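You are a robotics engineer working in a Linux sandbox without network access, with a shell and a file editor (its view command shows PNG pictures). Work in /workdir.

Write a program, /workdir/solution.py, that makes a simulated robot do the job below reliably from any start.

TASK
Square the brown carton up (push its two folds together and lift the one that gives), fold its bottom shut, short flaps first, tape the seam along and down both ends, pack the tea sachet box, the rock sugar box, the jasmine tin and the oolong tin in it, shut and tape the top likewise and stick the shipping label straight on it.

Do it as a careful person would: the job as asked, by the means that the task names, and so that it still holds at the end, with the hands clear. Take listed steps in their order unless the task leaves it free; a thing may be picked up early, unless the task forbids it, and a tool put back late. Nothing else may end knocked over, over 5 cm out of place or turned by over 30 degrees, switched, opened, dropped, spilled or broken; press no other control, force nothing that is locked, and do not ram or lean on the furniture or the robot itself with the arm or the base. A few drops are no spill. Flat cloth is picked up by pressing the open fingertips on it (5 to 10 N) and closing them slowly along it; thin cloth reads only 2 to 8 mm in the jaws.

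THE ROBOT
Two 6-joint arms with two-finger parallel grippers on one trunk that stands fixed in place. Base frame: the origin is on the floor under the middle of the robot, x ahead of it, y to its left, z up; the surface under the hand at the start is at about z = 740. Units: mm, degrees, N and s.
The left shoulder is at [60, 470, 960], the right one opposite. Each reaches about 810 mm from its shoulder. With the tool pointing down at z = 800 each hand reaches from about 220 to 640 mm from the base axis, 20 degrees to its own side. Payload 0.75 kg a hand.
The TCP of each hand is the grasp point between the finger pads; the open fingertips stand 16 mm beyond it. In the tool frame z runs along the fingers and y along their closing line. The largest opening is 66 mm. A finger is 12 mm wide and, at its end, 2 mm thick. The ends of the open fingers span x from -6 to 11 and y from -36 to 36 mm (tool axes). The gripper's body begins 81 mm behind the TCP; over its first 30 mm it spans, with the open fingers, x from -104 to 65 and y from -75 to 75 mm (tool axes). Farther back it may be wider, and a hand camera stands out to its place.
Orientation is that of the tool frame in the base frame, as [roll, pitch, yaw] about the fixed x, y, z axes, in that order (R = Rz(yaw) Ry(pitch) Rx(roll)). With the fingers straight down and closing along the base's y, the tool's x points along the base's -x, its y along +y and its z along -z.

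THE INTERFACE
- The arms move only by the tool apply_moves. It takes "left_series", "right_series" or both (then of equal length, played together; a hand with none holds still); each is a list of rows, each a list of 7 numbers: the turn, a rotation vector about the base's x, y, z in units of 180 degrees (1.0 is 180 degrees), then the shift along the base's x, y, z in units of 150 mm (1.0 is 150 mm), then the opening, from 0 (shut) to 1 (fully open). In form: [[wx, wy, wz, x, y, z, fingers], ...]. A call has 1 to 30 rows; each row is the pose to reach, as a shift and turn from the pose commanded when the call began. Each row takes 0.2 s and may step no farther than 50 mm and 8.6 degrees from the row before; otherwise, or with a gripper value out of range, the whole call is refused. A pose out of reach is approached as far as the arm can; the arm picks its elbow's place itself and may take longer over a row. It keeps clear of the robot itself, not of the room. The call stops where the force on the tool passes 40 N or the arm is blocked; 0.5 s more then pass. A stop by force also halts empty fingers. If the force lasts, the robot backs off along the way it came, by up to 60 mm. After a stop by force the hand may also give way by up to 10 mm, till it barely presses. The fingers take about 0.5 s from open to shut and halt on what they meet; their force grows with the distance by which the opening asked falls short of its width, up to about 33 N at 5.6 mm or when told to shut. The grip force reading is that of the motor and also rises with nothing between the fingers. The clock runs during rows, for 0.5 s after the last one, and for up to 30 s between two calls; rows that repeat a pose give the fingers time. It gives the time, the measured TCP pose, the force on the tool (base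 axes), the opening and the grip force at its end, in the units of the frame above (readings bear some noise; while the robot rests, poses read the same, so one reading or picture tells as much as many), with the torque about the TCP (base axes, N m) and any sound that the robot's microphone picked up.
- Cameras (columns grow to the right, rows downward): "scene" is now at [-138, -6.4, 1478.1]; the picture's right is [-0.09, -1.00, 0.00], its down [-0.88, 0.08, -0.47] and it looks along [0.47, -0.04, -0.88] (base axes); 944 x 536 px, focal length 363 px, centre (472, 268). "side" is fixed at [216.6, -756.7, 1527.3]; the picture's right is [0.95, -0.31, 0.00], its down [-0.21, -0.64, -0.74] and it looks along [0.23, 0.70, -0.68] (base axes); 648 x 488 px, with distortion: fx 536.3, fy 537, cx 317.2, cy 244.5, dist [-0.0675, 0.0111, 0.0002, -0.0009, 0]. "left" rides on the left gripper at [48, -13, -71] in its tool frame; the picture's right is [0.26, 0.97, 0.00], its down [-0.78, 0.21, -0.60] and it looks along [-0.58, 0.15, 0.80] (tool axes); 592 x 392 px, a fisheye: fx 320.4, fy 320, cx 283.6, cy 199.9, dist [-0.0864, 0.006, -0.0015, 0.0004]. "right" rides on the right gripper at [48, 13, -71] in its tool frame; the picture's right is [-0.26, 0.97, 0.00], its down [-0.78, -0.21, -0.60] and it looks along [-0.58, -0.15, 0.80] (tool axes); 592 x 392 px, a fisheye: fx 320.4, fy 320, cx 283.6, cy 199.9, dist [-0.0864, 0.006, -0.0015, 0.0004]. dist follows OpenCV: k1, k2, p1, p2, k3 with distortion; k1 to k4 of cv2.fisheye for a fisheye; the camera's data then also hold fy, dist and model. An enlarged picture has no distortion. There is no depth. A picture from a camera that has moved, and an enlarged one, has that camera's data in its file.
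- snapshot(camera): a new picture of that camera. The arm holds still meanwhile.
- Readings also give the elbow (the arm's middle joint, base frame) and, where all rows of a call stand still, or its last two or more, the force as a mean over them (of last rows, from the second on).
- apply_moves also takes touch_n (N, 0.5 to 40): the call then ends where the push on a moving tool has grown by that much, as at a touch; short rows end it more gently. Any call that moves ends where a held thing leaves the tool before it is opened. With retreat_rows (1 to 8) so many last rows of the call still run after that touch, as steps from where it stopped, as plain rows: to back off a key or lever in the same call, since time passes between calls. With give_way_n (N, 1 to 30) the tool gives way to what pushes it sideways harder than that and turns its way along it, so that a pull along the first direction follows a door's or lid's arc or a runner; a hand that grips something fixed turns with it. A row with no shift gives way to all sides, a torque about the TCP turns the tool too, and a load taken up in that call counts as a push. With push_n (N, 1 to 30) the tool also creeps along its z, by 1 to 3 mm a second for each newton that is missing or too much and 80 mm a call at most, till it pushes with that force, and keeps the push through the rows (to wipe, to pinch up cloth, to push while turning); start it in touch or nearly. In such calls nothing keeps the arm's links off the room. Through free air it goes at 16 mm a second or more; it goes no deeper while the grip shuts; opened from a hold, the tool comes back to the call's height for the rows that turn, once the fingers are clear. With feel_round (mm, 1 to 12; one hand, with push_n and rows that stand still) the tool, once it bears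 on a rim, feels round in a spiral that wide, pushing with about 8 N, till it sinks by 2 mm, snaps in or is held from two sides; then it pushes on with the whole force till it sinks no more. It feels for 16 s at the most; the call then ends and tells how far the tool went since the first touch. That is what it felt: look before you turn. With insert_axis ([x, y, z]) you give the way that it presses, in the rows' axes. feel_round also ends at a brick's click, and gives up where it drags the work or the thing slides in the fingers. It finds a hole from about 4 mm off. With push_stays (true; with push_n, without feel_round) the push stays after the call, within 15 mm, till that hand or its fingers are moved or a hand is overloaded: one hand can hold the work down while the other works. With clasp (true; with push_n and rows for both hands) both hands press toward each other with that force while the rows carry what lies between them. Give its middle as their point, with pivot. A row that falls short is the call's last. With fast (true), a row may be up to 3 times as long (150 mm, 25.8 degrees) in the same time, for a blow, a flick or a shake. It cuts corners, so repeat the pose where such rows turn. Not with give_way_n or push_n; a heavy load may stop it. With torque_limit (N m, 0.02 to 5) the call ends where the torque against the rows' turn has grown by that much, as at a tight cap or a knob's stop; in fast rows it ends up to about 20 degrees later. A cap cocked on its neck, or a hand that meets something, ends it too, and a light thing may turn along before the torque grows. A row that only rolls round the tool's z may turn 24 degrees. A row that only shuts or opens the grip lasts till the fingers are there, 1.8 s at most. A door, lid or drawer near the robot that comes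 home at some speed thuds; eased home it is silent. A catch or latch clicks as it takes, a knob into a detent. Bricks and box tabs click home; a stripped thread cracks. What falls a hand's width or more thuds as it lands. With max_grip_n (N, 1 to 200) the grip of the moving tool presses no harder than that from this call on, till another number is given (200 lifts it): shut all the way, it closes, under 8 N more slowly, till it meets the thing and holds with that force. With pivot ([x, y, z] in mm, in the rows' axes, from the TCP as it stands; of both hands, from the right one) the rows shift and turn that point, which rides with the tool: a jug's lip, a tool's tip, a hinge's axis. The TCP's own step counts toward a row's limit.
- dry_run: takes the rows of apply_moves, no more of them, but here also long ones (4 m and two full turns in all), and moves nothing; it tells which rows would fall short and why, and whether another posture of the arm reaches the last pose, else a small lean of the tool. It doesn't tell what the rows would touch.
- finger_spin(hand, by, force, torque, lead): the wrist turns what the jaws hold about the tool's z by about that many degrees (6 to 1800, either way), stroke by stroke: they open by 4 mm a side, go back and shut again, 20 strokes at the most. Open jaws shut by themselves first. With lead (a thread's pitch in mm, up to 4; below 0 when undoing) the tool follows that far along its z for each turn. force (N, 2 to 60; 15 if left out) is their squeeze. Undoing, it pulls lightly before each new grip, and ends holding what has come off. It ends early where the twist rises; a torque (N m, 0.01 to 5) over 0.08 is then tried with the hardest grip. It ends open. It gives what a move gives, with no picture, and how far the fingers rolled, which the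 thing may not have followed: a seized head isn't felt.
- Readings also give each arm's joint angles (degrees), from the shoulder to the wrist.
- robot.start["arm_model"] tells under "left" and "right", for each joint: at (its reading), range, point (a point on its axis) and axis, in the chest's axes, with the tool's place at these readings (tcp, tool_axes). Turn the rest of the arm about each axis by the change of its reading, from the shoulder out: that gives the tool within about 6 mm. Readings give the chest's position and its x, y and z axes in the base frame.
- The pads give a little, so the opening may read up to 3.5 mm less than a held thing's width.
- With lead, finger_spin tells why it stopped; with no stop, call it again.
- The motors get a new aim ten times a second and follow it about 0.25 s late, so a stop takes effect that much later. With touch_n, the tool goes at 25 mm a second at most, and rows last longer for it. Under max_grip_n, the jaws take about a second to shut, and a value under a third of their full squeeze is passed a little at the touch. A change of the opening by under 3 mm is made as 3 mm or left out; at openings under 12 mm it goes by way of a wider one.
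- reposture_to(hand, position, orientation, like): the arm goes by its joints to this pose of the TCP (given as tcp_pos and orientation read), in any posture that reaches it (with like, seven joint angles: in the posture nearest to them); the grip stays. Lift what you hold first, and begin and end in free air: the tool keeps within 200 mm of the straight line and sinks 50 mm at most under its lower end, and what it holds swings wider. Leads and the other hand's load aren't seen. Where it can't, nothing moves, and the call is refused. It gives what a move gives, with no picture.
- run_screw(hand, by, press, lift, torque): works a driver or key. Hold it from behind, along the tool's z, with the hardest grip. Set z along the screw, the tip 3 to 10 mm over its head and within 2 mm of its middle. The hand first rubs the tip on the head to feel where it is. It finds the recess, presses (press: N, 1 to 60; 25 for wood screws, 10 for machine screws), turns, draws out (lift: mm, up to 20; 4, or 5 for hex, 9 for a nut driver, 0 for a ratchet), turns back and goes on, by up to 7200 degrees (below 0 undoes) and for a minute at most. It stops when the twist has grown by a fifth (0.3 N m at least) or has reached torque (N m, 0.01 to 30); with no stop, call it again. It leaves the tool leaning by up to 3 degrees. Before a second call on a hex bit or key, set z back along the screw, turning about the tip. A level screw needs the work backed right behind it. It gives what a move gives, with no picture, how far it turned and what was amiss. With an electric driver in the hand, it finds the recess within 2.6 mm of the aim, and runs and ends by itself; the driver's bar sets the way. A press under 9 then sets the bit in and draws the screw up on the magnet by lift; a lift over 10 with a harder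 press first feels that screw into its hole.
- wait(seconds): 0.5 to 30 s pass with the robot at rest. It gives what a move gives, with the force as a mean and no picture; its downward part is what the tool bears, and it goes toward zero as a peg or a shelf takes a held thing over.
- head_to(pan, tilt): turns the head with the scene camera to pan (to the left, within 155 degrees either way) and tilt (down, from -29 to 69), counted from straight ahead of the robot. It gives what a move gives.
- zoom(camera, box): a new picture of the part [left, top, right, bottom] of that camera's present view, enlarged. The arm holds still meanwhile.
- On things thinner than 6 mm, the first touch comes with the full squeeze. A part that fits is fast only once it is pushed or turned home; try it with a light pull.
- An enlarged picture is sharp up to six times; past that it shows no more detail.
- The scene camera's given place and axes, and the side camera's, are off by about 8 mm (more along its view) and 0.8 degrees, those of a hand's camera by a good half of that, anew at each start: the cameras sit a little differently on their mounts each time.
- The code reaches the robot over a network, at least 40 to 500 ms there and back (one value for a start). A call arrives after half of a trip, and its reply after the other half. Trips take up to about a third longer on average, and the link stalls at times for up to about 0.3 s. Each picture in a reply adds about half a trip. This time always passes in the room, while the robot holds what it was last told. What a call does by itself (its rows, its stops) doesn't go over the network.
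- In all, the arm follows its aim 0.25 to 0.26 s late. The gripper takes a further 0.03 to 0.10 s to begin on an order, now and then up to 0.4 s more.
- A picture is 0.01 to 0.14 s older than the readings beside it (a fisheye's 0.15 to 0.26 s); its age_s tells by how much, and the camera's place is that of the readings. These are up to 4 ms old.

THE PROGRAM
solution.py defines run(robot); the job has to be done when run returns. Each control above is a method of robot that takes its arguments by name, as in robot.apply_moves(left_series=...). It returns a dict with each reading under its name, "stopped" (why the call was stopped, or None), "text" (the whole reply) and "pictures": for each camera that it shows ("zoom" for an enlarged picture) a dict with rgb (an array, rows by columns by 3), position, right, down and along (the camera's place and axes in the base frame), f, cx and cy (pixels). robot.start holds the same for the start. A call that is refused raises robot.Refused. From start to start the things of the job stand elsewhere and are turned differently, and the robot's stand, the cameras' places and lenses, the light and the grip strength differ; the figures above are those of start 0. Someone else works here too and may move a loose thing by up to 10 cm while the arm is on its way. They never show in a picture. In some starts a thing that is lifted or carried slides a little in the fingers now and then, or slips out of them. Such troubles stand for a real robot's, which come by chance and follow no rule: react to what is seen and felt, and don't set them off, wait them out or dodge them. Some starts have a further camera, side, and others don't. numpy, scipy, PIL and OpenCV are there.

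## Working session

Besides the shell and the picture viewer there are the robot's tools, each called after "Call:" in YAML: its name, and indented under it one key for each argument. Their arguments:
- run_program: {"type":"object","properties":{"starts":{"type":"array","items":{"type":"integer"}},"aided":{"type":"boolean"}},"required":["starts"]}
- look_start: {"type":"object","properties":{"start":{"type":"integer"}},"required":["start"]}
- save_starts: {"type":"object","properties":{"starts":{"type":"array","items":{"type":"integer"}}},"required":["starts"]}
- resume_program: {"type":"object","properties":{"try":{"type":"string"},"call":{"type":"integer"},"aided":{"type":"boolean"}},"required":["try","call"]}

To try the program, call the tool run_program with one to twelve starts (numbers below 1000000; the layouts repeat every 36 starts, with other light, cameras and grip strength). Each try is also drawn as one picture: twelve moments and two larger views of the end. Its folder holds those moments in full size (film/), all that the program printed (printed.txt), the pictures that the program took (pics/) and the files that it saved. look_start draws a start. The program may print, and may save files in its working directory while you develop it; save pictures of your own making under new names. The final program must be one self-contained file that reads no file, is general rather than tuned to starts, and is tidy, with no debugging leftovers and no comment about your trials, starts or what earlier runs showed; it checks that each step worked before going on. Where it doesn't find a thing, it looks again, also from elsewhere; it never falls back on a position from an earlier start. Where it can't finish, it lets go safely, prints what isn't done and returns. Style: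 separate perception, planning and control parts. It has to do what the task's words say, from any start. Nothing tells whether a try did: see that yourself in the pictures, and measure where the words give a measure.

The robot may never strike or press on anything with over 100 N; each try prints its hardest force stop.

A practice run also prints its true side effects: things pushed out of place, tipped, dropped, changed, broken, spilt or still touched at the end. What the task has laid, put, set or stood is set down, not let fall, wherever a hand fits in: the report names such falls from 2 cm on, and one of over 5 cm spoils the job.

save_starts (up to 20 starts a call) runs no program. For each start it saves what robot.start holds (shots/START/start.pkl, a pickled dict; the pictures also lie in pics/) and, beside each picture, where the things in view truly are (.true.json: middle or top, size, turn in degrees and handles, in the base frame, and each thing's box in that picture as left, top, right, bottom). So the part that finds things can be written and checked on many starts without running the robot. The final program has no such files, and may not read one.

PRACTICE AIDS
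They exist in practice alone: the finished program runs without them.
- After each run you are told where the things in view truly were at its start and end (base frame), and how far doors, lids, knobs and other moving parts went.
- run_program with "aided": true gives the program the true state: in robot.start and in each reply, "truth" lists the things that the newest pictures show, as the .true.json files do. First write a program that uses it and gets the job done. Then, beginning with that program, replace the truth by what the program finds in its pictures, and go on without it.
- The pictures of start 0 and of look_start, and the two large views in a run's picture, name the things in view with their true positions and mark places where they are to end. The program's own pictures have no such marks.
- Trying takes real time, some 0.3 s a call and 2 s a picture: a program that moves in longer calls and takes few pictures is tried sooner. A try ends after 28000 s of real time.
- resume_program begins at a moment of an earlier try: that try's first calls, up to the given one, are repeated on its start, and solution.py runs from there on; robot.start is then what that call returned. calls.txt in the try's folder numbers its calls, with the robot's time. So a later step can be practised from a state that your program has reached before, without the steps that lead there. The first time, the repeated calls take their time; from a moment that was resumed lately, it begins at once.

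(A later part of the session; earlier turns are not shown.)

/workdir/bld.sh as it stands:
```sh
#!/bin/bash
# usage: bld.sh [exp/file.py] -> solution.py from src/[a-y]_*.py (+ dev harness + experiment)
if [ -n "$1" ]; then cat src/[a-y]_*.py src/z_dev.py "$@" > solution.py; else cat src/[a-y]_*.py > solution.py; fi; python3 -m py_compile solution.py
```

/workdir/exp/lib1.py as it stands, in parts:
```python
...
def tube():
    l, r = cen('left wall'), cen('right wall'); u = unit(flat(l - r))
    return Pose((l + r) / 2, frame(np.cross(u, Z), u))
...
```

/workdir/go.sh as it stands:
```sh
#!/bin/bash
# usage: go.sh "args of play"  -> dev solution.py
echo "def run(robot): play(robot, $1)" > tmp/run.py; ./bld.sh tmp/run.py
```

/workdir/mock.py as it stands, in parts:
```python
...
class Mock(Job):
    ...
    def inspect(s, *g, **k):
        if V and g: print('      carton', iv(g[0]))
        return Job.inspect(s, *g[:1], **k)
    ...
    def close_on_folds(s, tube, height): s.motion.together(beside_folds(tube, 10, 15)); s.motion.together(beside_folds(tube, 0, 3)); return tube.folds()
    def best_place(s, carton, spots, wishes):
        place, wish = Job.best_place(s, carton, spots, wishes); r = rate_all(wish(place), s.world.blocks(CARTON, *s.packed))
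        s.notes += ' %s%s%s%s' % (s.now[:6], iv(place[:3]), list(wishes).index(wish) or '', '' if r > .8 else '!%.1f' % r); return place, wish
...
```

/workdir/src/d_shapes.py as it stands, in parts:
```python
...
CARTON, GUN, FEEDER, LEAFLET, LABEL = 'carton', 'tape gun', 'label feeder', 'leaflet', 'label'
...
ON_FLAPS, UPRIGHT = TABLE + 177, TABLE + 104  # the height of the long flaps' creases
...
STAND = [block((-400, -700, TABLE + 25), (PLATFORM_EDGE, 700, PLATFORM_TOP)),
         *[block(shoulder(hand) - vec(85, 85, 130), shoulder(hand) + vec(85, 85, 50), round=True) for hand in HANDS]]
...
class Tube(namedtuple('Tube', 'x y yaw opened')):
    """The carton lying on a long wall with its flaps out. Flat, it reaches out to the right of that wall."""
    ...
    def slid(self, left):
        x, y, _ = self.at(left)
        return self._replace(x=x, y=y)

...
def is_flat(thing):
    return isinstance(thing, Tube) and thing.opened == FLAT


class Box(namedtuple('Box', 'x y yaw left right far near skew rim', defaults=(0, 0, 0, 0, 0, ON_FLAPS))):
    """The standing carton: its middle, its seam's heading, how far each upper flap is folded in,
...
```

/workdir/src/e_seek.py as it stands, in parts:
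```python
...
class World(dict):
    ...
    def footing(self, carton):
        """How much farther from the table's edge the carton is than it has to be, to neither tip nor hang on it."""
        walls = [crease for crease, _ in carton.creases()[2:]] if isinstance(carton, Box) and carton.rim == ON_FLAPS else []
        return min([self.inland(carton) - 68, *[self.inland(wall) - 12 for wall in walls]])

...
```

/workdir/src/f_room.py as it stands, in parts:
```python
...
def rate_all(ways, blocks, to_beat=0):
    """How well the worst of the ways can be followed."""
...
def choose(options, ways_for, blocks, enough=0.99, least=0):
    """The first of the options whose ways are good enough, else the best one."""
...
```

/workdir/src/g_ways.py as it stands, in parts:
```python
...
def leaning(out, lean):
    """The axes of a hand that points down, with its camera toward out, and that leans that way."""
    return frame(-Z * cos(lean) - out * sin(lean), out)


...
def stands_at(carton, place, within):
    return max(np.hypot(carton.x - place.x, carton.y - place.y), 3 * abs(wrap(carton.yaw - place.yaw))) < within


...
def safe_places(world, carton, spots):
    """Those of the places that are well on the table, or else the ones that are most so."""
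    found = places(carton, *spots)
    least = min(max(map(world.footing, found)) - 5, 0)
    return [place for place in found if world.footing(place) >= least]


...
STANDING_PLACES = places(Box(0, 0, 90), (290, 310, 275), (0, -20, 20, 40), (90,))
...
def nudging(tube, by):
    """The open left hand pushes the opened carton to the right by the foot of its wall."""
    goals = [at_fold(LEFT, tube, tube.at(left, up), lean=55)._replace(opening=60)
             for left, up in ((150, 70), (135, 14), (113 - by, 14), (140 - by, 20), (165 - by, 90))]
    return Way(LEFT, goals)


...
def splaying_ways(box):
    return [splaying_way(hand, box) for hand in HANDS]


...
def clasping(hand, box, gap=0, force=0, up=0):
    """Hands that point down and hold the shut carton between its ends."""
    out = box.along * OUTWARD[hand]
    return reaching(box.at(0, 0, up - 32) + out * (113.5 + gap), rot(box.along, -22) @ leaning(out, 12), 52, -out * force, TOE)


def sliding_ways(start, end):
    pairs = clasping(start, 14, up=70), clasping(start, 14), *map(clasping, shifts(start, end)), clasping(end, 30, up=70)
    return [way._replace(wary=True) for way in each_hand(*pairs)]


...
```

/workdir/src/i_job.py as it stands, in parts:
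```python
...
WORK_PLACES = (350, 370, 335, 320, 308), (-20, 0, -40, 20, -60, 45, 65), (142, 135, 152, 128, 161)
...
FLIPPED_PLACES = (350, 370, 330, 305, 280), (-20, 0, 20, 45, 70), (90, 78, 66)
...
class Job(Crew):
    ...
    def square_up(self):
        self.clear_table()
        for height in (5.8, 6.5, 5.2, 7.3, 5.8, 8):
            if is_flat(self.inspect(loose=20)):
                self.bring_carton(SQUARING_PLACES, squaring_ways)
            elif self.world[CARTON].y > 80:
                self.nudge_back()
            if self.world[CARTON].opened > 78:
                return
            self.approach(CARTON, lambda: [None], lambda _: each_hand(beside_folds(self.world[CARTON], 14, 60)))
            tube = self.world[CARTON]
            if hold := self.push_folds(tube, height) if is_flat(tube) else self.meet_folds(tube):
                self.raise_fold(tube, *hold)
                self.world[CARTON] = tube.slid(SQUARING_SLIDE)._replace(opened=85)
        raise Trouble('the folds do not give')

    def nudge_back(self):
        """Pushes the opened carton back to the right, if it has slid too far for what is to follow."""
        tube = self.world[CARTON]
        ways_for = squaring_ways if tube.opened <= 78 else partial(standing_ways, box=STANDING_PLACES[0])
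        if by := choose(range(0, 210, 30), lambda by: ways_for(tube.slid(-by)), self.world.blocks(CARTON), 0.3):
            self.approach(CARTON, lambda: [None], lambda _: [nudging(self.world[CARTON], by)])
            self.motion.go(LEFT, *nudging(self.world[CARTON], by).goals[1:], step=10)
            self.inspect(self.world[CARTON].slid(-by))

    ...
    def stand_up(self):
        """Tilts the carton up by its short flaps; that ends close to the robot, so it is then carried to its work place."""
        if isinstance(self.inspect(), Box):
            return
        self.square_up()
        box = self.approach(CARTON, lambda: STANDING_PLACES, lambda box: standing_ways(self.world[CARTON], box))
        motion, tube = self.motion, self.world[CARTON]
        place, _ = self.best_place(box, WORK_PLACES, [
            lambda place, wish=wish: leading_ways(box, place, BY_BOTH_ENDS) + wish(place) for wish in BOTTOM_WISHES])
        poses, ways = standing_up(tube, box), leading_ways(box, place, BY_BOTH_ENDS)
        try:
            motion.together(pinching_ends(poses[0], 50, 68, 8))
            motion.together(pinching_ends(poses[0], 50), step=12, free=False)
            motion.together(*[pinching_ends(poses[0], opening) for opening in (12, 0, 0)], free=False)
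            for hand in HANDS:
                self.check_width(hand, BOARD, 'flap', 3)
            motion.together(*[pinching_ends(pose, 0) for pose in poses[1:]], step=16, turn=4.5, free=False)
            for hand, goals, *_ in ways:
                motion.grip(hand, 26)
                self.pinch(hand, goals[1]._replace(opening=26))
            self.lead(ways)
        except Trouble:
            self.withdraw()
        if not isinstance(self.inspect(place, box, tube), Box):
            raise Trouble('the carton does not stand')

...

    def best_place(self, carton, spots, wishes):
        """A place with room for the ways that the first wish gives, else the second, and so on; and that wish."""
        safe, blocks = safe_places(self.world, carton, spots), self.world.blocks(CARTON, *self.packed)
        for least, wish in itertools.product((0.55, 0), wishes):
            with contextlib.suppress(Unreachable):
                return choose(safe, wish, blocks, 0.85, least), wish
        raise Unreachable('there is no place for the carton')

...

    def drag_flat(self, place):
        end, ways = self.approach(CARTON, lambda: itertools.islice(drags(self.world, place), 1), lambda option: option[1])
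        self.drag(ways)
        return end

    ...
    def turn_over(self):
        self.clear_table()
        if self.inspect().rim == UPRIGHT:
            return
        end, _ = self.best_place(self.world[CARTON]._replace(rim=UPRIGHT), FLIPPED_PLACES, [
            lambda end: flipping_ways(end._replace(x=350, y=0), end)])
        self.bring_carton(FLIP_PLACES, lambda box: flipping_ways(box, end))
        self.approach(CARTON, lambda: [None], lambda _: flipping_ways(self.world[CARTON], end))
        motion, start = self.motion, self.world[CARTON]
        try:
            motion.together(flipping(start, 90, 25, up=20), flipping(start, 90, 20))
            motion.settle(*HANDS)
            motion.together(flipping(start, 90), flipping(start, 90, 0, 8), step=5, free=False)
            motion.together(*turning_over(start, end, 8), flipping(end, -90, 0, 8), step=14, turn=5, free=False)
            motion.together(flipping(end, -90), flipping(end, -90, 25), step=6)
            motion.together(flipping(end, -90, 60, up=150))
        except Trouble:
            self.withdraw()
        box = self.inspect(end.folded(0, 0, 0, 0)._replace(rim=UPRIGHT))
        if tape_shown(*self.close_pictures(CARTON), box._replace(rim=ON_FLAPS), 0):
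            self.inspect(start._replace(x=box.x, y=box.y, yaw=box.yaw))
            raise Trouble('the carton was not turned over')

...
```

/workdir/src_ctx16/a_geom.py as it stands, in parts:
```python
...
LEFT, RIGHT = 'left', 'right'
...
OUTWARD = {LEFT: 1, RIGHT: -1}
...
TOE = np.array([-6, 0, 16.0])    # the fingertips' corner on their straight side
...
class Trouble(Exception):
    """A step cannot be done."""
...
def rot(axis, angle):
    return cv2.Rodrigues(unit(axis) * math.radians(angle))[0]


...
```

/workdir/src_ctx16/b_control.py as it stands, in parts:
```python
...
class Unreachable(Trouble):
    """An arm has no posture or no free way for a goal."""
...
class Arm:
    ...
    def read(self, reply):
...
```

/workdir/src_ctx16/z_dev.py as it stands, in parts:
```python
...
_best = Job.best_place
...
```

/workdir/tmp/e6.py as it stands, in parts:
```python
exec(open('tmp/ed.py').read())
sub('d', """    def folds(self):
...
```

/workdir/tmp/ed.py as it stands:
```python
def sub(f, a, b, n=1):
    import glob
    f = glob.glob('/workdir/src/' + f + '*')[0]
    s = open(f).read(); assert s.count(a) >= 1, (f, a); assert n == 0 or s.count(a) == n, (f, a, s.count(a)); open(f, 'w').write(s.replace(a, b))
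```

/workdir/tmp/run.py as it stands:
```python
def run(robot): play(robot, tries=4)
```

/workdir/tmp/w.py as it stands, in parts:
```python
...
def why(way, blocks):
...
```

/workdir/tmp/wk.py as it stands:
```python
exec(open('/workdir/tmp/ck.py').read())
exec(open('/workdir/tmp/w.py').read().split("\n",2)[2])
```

```bash
cd /workdir; cat > tmp/e7.py <<'E'
exec(open('tmp/ed.py').read())
sub('g', "rot(box.along, -22) @ leaning(out, 12), 52, -out * force, TOE)", "rot(box.along, tilt) @ leaning(out, 12), 52, -out * force, TOE)")
sub('g', '''    """Hands that point down and hold the shut carton between its ends."""
    out = box.along * OUTWARD[hand]
''', '''    """Hands that point down and hold the shut carton between its ends."""
    out, tilt = box.along * OUTWARD[hand], {LEFT: 15, RIGHT: -22}[hand]
''')
s=open('src/i_job.py').read()
a=s.index("    def best_place("); b=s.index("    def drag_flat(")
s=s[:a]+'''    def best_place(self, candidates, wishes, getting_there=lambda place: []):
        """A place with room for the ways that the first wish gives, else the second, and so on; and that wish."""
        blocks = self.world.blocks(CARTON, *self.packed)
        for least, wish in itertools.product((0.55, 0), wishes):
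            with contextlib.suppress(Unreachable):
                return choose(candidates, lambda place: wish(place) + getting_there(place), blocks, 0.85, least), wish
        raise Unreachable('there is no place for the carton')

    def bring_carton(self, spots, *wishes):
        """Brings the carton to where the ways that are to follow have room, unless they have it already."""
        world, start = self.world, self.world[CARTON]
        blocks, safe = world.blocks(CARTON, *self.packed), safe_places(world, start, spots)
        mover = self.drag_flat if is_flat(start) else self.slide_box if start.is_shut else self.lead_box

        def ready(ways, room):
            return (world.footing(world[CARTON]) > min(0, *map(world.footing, safe)) - 12
                    and any(stands_at(world[CARTON], place, 30) for place in safe) and rate_all(ways, blocks) > room)

        if ready(wishes[0](start), 0.7):
            return
        place, wish = self.best_place(safe + [start] * ready([], 0), wishes, lambda place: (
            sliding_ways(start, place) if mover == self.slide_box and place is not start else []))
        room = rate_all(wish(place), blocks)
        for share in (0.7, 0.7, 0.6, 0.45, 0.3, 0.15, 0):
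            carton = world[CARTON]
            if ready(wish(carton), share * room):
                return
            with contextlib.suppress(Unreachable):
                carton = mover(place)
            self.inspect(carton, loose=0.1 if is_flat(carton) else 5)
        raise Trouble('the carton does not come along')

'''+s[b:]
open('src/i_job.py','w').write(s)
sub('i', "self.best_place(box, WORK_PLACES, [", "self.best_place(safe_places(self.world, box, WORK_PLACES), [")
sub('i', """self.best_place(self.world[CARTON]._replace(rim=UPRIGHT), FLIPPED_PLACES, [
            lambda end""", """self.best_place(safe_places(self.world, self.world[CARTON]._replace(rim=UPRIGHT), FLIPPED_PLACES), [
            lambda end""")
sub('z', """def best_place(self, carton, spots, wishes):
    t0 = time.process_time(); place, wish = _best(self, carton, spots, wishes)""", """def best_place(self, cands, wishes, *a):
    t0 = time.process_time(); place, wish = _best(self, cands, wishes, *a)""")
s=open('mock.py').read().replace("def best_place(s, carton, spots, wishes):","def best_place(s, cands, wishes, *a):").replace("Job.best_place(s, carton, spots, wishes)","Job.best_place(s, cands, wishes, *a)")
open('mock.py','w').write(s)
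E
python3 tmp/e7.py; export OMP_NUM_THREADS=1; (python3 mock.py 35,23 > tmp/ma.txt 2>&1 &  python3 mock.py 30,1 > tmp/mb.txt 2>&1; wait); cut -c1-420 tmp/ma.txt tmp/mb.txt
cat > tmp/t4.py <<'E'
exec(open('tmp/wk.py').read())
B=list(STAND)
for t in (Tube(382,163,2,52),Tube(410,89,-19,88),Tube(380,130,-10,88)):
    wf=squaring_ways if t.opened<=78 else partial(standing_ways,box=STANDING_PLACES[0])
    print(t,[round(rate_all(wf(t.slid(-by)),B),2) for by in range(0,210,30)],[why(nudging(t,by),B) for by in (60,150)])
for b in (Box(340,25,134)._replace(rim=UPRIGHT,near=-45),Box(340,25,134)._replace(rim=UPRIGHT,far=-45),Box(378,61,128)._replace(rim=UPRIGHT,near=-45)):
    print([why(w,B) for w in splaying_ways(b)])
E
python3 tmp/t4.py
```

```text
35 ok calls 605 rows 7137 cpu 93 shut_bottom/arms:-0 splay/arms:-8 shut_top/arms:-1  square(375,0,0)!0.5 stand_(350,-20,152) S142 turn_o(350,-20,90) turn_o(350,-20,85) slide splay(340,25,134) lead shut_t(370,0,152)!0.7 lead S142 label(310,40,142)!0.6 slide
23 ok calls 581 rows 6783 cpu 119 shut_bottom/arms:-0 splay/arms:-8 shut_top/arms:-1  square(375,0,0)!0.5 stand_(335,-20,135) S150 turn_o(350,-20,90)!0.8 turn_o(350,-20,85) slide splay(340,25,134) lead shut_t(350,65,142)1!0.6 lead tape(320,-40,128) S134
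30 ok calls 623 rows 7432 cpu 137 shut_bottom/arms:-0 splay/arms:-8 shut_top/arms:-1  square(360,0,0)!0.5 stand_(308,-20,135) S142 turn_o(350,-20,90) turn_o(350,-20,85) slide splay(340,25,134) lead shut_t(350,-20,142)2 lead tape(320,-40,128)!0.6 slide S134
1 ok calls 604 rows 7032 cpu 72 shut_bottom/arms:-0 splay/arms:-8 shut_top/arms:-1  square(375,0,0)!0.5 stand_(350,-20,142) S150 turn_o(350,-20,90) turn_o(370,-20,85) slide splay(340,25,134) lead shut_t(370,-20,142) lead S142
Tube(x=382, y=163, yaw=2, opened=52) [0, 0, 0, np.float64(0.47), np.float64(0.47), np.float64(0.47), np.float64(0.47)] ['l: room 12 gap 126@2/15 blk0 | room 21 gap 126@2/15 blk0', 'l: room 12 gap 126@2/19 blk0 | room 21 gap 126@2/19 blk0']
Tube(x=410, y=89, yaw=-19, opened=88) [0, np.float64(0.18), np.float64(0.47), np.float64(0.47), np.float64(0.47), np.float64(0.47), np.float64(0.26)] ['l: room 18 gap 167@2/15 blk1 | room 18 gap 167@2/15 blk1', 'l: room 17 gap 167@2/19 blk1 | room 17 gap 167@2/19 blk1']
Tube(x=380, y=130, yaw=-10, opened=88) [0, 0, np.float64(0.47), np.float64(0.47), np.float64(0.47), np.float64(0.47), np.float64(0.47)] ['l: room 23 gap 157@8/15 blk0 | room 26 gap 157@8/15 blk0', 'l: room 23 gap 142@12/19 blk0 | room 24 gap 142@12/19 blk0']
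['l: room 19 gap 171@11/21 blk1', 'r: room 10 gap 95@9/22 blk0']
['l: room 19 gap 164@7/22 blk0', 'r: room 10 gap 64@11/21 blk0']
['l: room 18 gap 169@11/21 blk1', 'r: no track']
```

```bash
cd /workdir; python3 - <<'E'
exec(open('tmp/ed.py').read())
sub('i', "            elif self.world[CARTON].y > 80:\n", "            else:\n")
sub('i', """        if by := choose(range(0, 210, 30), lambda by: ways_for(tube.slid(-by)), self.world.blocks(CARTON), 0.3):
""", """        blocks = self.world.blocks(CARTON)
        if not rate_all(ways_for(tube), blocks) and (
                by := choose(range(0, 210, 30), lambda by: ways_for(tube.slid(-by)), blocks, 0.3, -1)):
""")
E
for d in runs/100_start*; do echo "$d calls $(wc -l < $d/calls.txt) cpu $(grep -o 'cpu [0-9]*$' $d/log.txt | awk '{s+=$2} END{print s}') first $(stat -c %y $d/solution.py | cut -c12-19) ck $(ls -tr $d/ck*.pkl | head -1 | xargs stat -c %y | cut -c12-19) last $(stat -c %y $d/log.txt | cut -c12-19) pic $(ls -tr $d/pics/* | tail -1 | xargs stat -c %y | cut -c12-19)"; done; ./go.sh "tries=4"; cp -r src src_ctx17a
```

```text
runs/100_start1 calls 502 cpu 115 first 23:24:05 ck 23:30:58 last 23:53:05 pic 00:00:00
runs/100_start14 calls 1247 cpu 286 first 23:25:00 ck 23:40:18 last 00:39:36 pic 00:00:00
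runs/100_start18 calls 692 cpu 116 first 23:23:10 ck 23:30:38 last 00:03:27 pic 00:00:00
runs/100_start20 calls 1292 cpu 175 first 23:24:00 ck 23:30:42 last 00:26:13 pic 00:00:00
runs/100_start22 calls 1052 cpu 210 first 23:23:10 ck 23:30:38 last 00:27:52 pic 00:00:00
runs/100_start23 calls 1090 cpu 285 first 23:24:04 ck 23:31:00 last 00:27:44 pic 00:00:00
runs/100_start26 calls 957 cpu 266 first 23:24:52 ck 23:31:41 last 00:25:42 pic 00:00:00
runs/100_start3 calls 240 cpu 81 first 23:24:05 ck 23:31:03 last 23:38:48 pic 00:00:00
runs/100_start30 calls 1044 cpu 328 first 23:25:00 ck 23:32:02 last 00:33:49 pic 00:00:00
runs/100_start34 calls 367 cpu 71 first 23:23:10 ck 23:30:17 last 23:45:15 pic 00:00:00
runs/100_start35 calls 1022 cpu 217 first 23:23:11 ck 23:30:50 last 00:30:02 pic 00:00:00
runs/100_start4 calls 682 cpu 147 first 23:25:00 ck 23:31:32 last 00:03:26 pic 00:00:00
```

```bash
cd /workdir; cp solution.py tmp/sol_b4.py; cat > solution.py <<'E'
import time
def run(robot):
    print('begin', time.strftime('%H:%M:%S'))
    for _ in range(6): robot.snapshot(camera='scene')
    print('end', time.strftime('%H:%M:%S'))
E
```

```text
(no output)
```

Call:
run_program:
  starts: [5]
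  aided: true

```text
start 5: the program ran to its end; ended at 3 s after 6 calls; force stops 0; side effects: none; picture: runs/101_start5/film.png
truly, at the start (base frame, mm): brown carton middle [380.0, 45.0, 742.0], turned -90.0 degrees; tea sachet box middle [346.0, 427.0, 761.0], turned 17.0 degrees; brown carton inside top [335.0, 45.0, 818.0], turned -90.0 degrees; rock sugar box middle [562.0, 319.0, 758.0], turned -14.0 degrees; jasmine tin middle [309.0, 283.0, 761.0], turned -109.0 degrees; oolong tin middle [415.0, 312.0, 761.0], turned -56.0 degrees; shipping label middle [535.0, -300.0, 815.0], turned -90.0 degrees; brown carton back wall middle [380.0, -105.0, 751.0], turned to 178.0 degrees (shut 90.0, open 0.0); brown carton back bottom flap middle [291.0, -105.0, 751.0], turned to 0.0 degrees (shut 90.0, open 0.0); brown carton right bottom flap middle [295.0, -140.0, 744.0], turned to -0.0 degrees (shut 90.0, open 0.0); brown carton back top flap middle [469.0, -105.0, 751.0], turned to 0.0 degrees (shut 90.0, open 0.0); brown carton front bottom flap middle [291.0, 45.0, 742.0], turned to 0.0 degrees (shut 90.0, open 0.0); brown carton left wall middle [380.0, 80.0, 748.0], turned to 2.0 degrees (shut 90.0, open 0.0); brown carton left bottom flap middle [295.0, 80.0, 748.0], turned to 0.0 degrees (shut 90.0, open 0.0); brown carton front top flap middle [469.0, 45.0, 742.0], turned to 0.0 degrees (shut 90.0, open 0.0); brown carton left top flap middle [465.0, 80.0, 748.0], turned to 0.0 degrees (shut 90.0, open 0.0)
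truly, at the end (base frame, mm): brown carton middle [380.0, 45.0, 742.0], turned -90.0 degrees; tea sachet box middle [346.0, 427.0, 761.0], turned 17.0 degrees; brown carton inside top [335.0, 45.0, 818.0], turned -90.0 degrees; rock sugar box middle [562.0, 319.0, 758.0], turned -14.0 degrees; jasmine tin middle [309.0, 283.0, 761.0], turned -109.0 degrees; oolong tin middle [415.0, 312.0, 761.0], turned -56.0 degrees; shipping label middle [535.0, -300.0, 815.0], turned -90.0 degrees; brown carton back wall middle [380.0, -105.0, 751.0], turned to 178.0 degrees (shut 90.0, open 0.0); brown carton back bottom flap middle [291.0, -105.0, 751.0], turned to 0.0 degrees (shut 90.0, open 0.0); brown carton right bottom flap middle [295.0, -140.0, 744.0], turned to -0.0 degrees (shut 90.0, open 0.0); brown carton back top flap middle [469.0, -105.0, 751.0], turned to 0.0 degrees (shut 90.0, open 0.0); brown carton front bottom flap middle [291.0, 45.0, 742.0], turned to 0.0 degrees (shut 90.0, open 0.0); brown carton left wall middle [380.0, 80.0, 748.0], turned to 2.0 degrees (shut 90.0, open 0.0); brown carton left bottom flap middle [295.0, 80.0, 748.0], turned to 0.0 degrees (shut 90.0, open 0.0); brown carton front top flap middle [469.0, 45.0, 742.0], turned to 0.0 degrees (shut 90.0, open 0.0); brown carton left top flap middle [465.0, 80.0, 748.0], turned to 0.0 degrees (shut 90.0, open 0.0)
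truly, parts that move: brown carton back wall turns from 90 (shut) to 0 (open) degrees: 178 at the start, 178 to 178 on the way, 178 at the end; brown carton back bottom flap turns from 90 (shut) to 0 (open) degrees: 0 at the start, 0 to 0 on the way, 0 at the end; brown carton right bottom flap turns from 90 (shut) to 0 (open) degrees: -0 at the start, -0 to -0 on the way, -0 at the end; brown carton back top flap turns from 90 (shut) to 0 (open) degrees: 0 at the start, 0 to 0 on the way, 0 at the end; brown carton front bottom flap turns from 90 (shut) to 0 (open) degrees: 0 at the start, 0 to 0 on the way, 0 at the end; brown carton left wall turns from 90 (shut) to 0 (open) degrees: 2 at the start, 2 to 2 on the way, 2 at the end; brown carton left bottom flap turns from 90 (shut) to 0 (open) degrees: 0 at the start, 0 to 0 on the way, 0 at the end; brown carton front top flap turns from 90 (shut) to 0 (open) degrees: 0 at the start, 0 to 0 on the way, 0 at the end
begin 01:08:36
end 01:08:49
```

Call:
run_program:
  starts: [7]
  aided: true

```text
start 7: the program ran to its end; ended at 2 s after 6 calls; force stops 0; side effects: none; picture: runs/102_start7/film.png
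truly, at the start (base frame, mm): tea sachet box middle [557.0, 168.0, 761.0], turned 93.0 degrees; brown carton inside top [335.0, -5.0, 818.0], turned -90.0 degrees; rock sugar box middle [588.0, -75.0, 758.0], turned 78.0 degrees; jasmine tin middle [383.0, 215.0, 761.0], turned 167.0 degrees; oolong tin middle [598.0, 291.0, 761.0], turned -2.0 degrees; shipping label middle [535.0, -350.0, 815.0], turned -90.0 degrees; brown carton back wall middle [380.0, -155.0, 751.0], turned to 178.0 degrees (shut 90.0, open 0.0); brown carton back bottom flap middle [291.0, -155.0, 751.0], turned to 0.0 degrees (shut 90.0, open 0.0); brown carton right bottom flap middle [295.0, -190.0, 744.0], turned to -0.0 degrees (shut 90.0, open 0.0); brown carton right wall middle [380.0, -190.0, 744.0], turned to 2.0 degrees (shut 90.0, open 0.0); brown carton front bottom flap middle [291.0, -5.0, 742.0], turned to 0.0 degrees (shut 90.0, open 0.0); brown carton left bottom flap middle [295.0, 30.0, 748.0], turned to 0.0 degrees (shut 90.0, open 0.0); brown carton left wall middle [380.0, 30.0, 748.0], turned to 2.0 degrees (shut 90.0, open 0.0); brown carton back top flap middle [469.0, -155.0, 751.0], turned to 0.0 degrees (shut 90.0, open 0.0); brown carton right top flap middle [465.0, -190.0, 744.0], turned to -0.0 degrees (shut 90.0, open 0.0); brown carton front top flap middle [469.0, -5.0, 742.0], turned to 0.0 degrees (shut 90.0, open 0.0)
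truly, at the end (base frame, mm): tea sachet box middle [557.0, 168.0, 761.0], turned 93.0 degrees; brown carton inside top [335.0, -5.0, 818.0], turned -90.0 degrees; rock sugar box middle [588.0, -75.0, 758.0], turned 78.0 degrees; jasmine tin middle [383.0, 215.0, 761.0], turned 167.0 degrees; oolong tin middle [598.0, 291.0, 761.0], turned -2.0 degrees; shipping label middle [535.0, -350.0, 815.0], turned -90.0 degrees; brown carton back wall middle [380.0, -155.0, 751.0], turned to 178.0 degrees (shut 90.0, open 0.0); brown carton back bottom flap middle [291.0, -155.0, 751.0], turned to 0.0 degrees (shut 90.0, open 0.0); brown carton right bottom flap middle [295.0, -190.0, 744.0], turned to -0.0 degrees (shut 90.0, open 0.0); brown carton right wall middle [380.0, -190.0, 744.0], turned to 2.0 degrees (shut 90.0, open 0.0); brown carton front bottom flap middle [291.0, -5.0, 742.0], turned to 0.0 degrees (shut 90.0, open 0.0); brown carton left bottom flap middle [295.0, 30.0, 748.0], turned to 0.0 degrees (shut 90.0, open 0.0); brown carton left wall middle [380.0, 30.0, 748.0], turned to 2.0 degrees (shut 90.0, open 0.0); brown carton back top flap middle [469.0, -155.0, 751.0], turned to 0.0 degrees (shut 90.0, open 0.0); brown carton right top flap middle [465.0, -190.0, 744.0], turned to -0.0 degrees (shut 90.0, open 0.0); brown carton front top flap middle [469.0, -5.0, 742.0], turned to 0.0 degrees (shut 90.0, open 0.0)
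truly, parts that move: brown carton back wall turns from 90 (shut) to 0 (open) degrees: 178 at the start, 178 to 178 on the way, 178 at the end; brown carton back bottom flap turns from 90 (shut) to 0 (open) degrees: 0 at the start, 0 to 0 on the way, 0 at the end; brown carton right bottom flap turns from 90 (shut) to 0 (open) degrees: -0 at the start, -0 to -0 on the way, -0 at the end; brown carton right wall turns from 90 (shut) to 0 (open) degrees: 2 at the start, 2 to 2 on the way, 2 at the end; brown carton front bottom flap turns from 90 (shut) to 0 (open) degrees: 0 at the start, 0 to 0 on the way, 0 at the end; brown carton left bottom flap turns from 90 (shut) to 0 (open) degrees: 0 at the start, 0 to 0 on the way, 0 at the end; brown carton left wall turns from 90 (shut) to 0 (open) degrees: 2 at the start, 2 to 2 on the way, 2 at the end; brown carton back top flap turns from 90 (shut) to 0 (open) degrees: 0 at the start, 0 to 0 on the way, 0 at the end
begin 01:09:42
end 01:09:54
```

```bash
cd /workdir; cp tmp/sol_b4.py solution.py; export OMP_NUM_THREADS=1; mkdir -p tmp/mk; (nohup nice -n 19 python3 mock.py all > tmp/mock_all.txt 2>&1 &)
```

```text
(no output)
```

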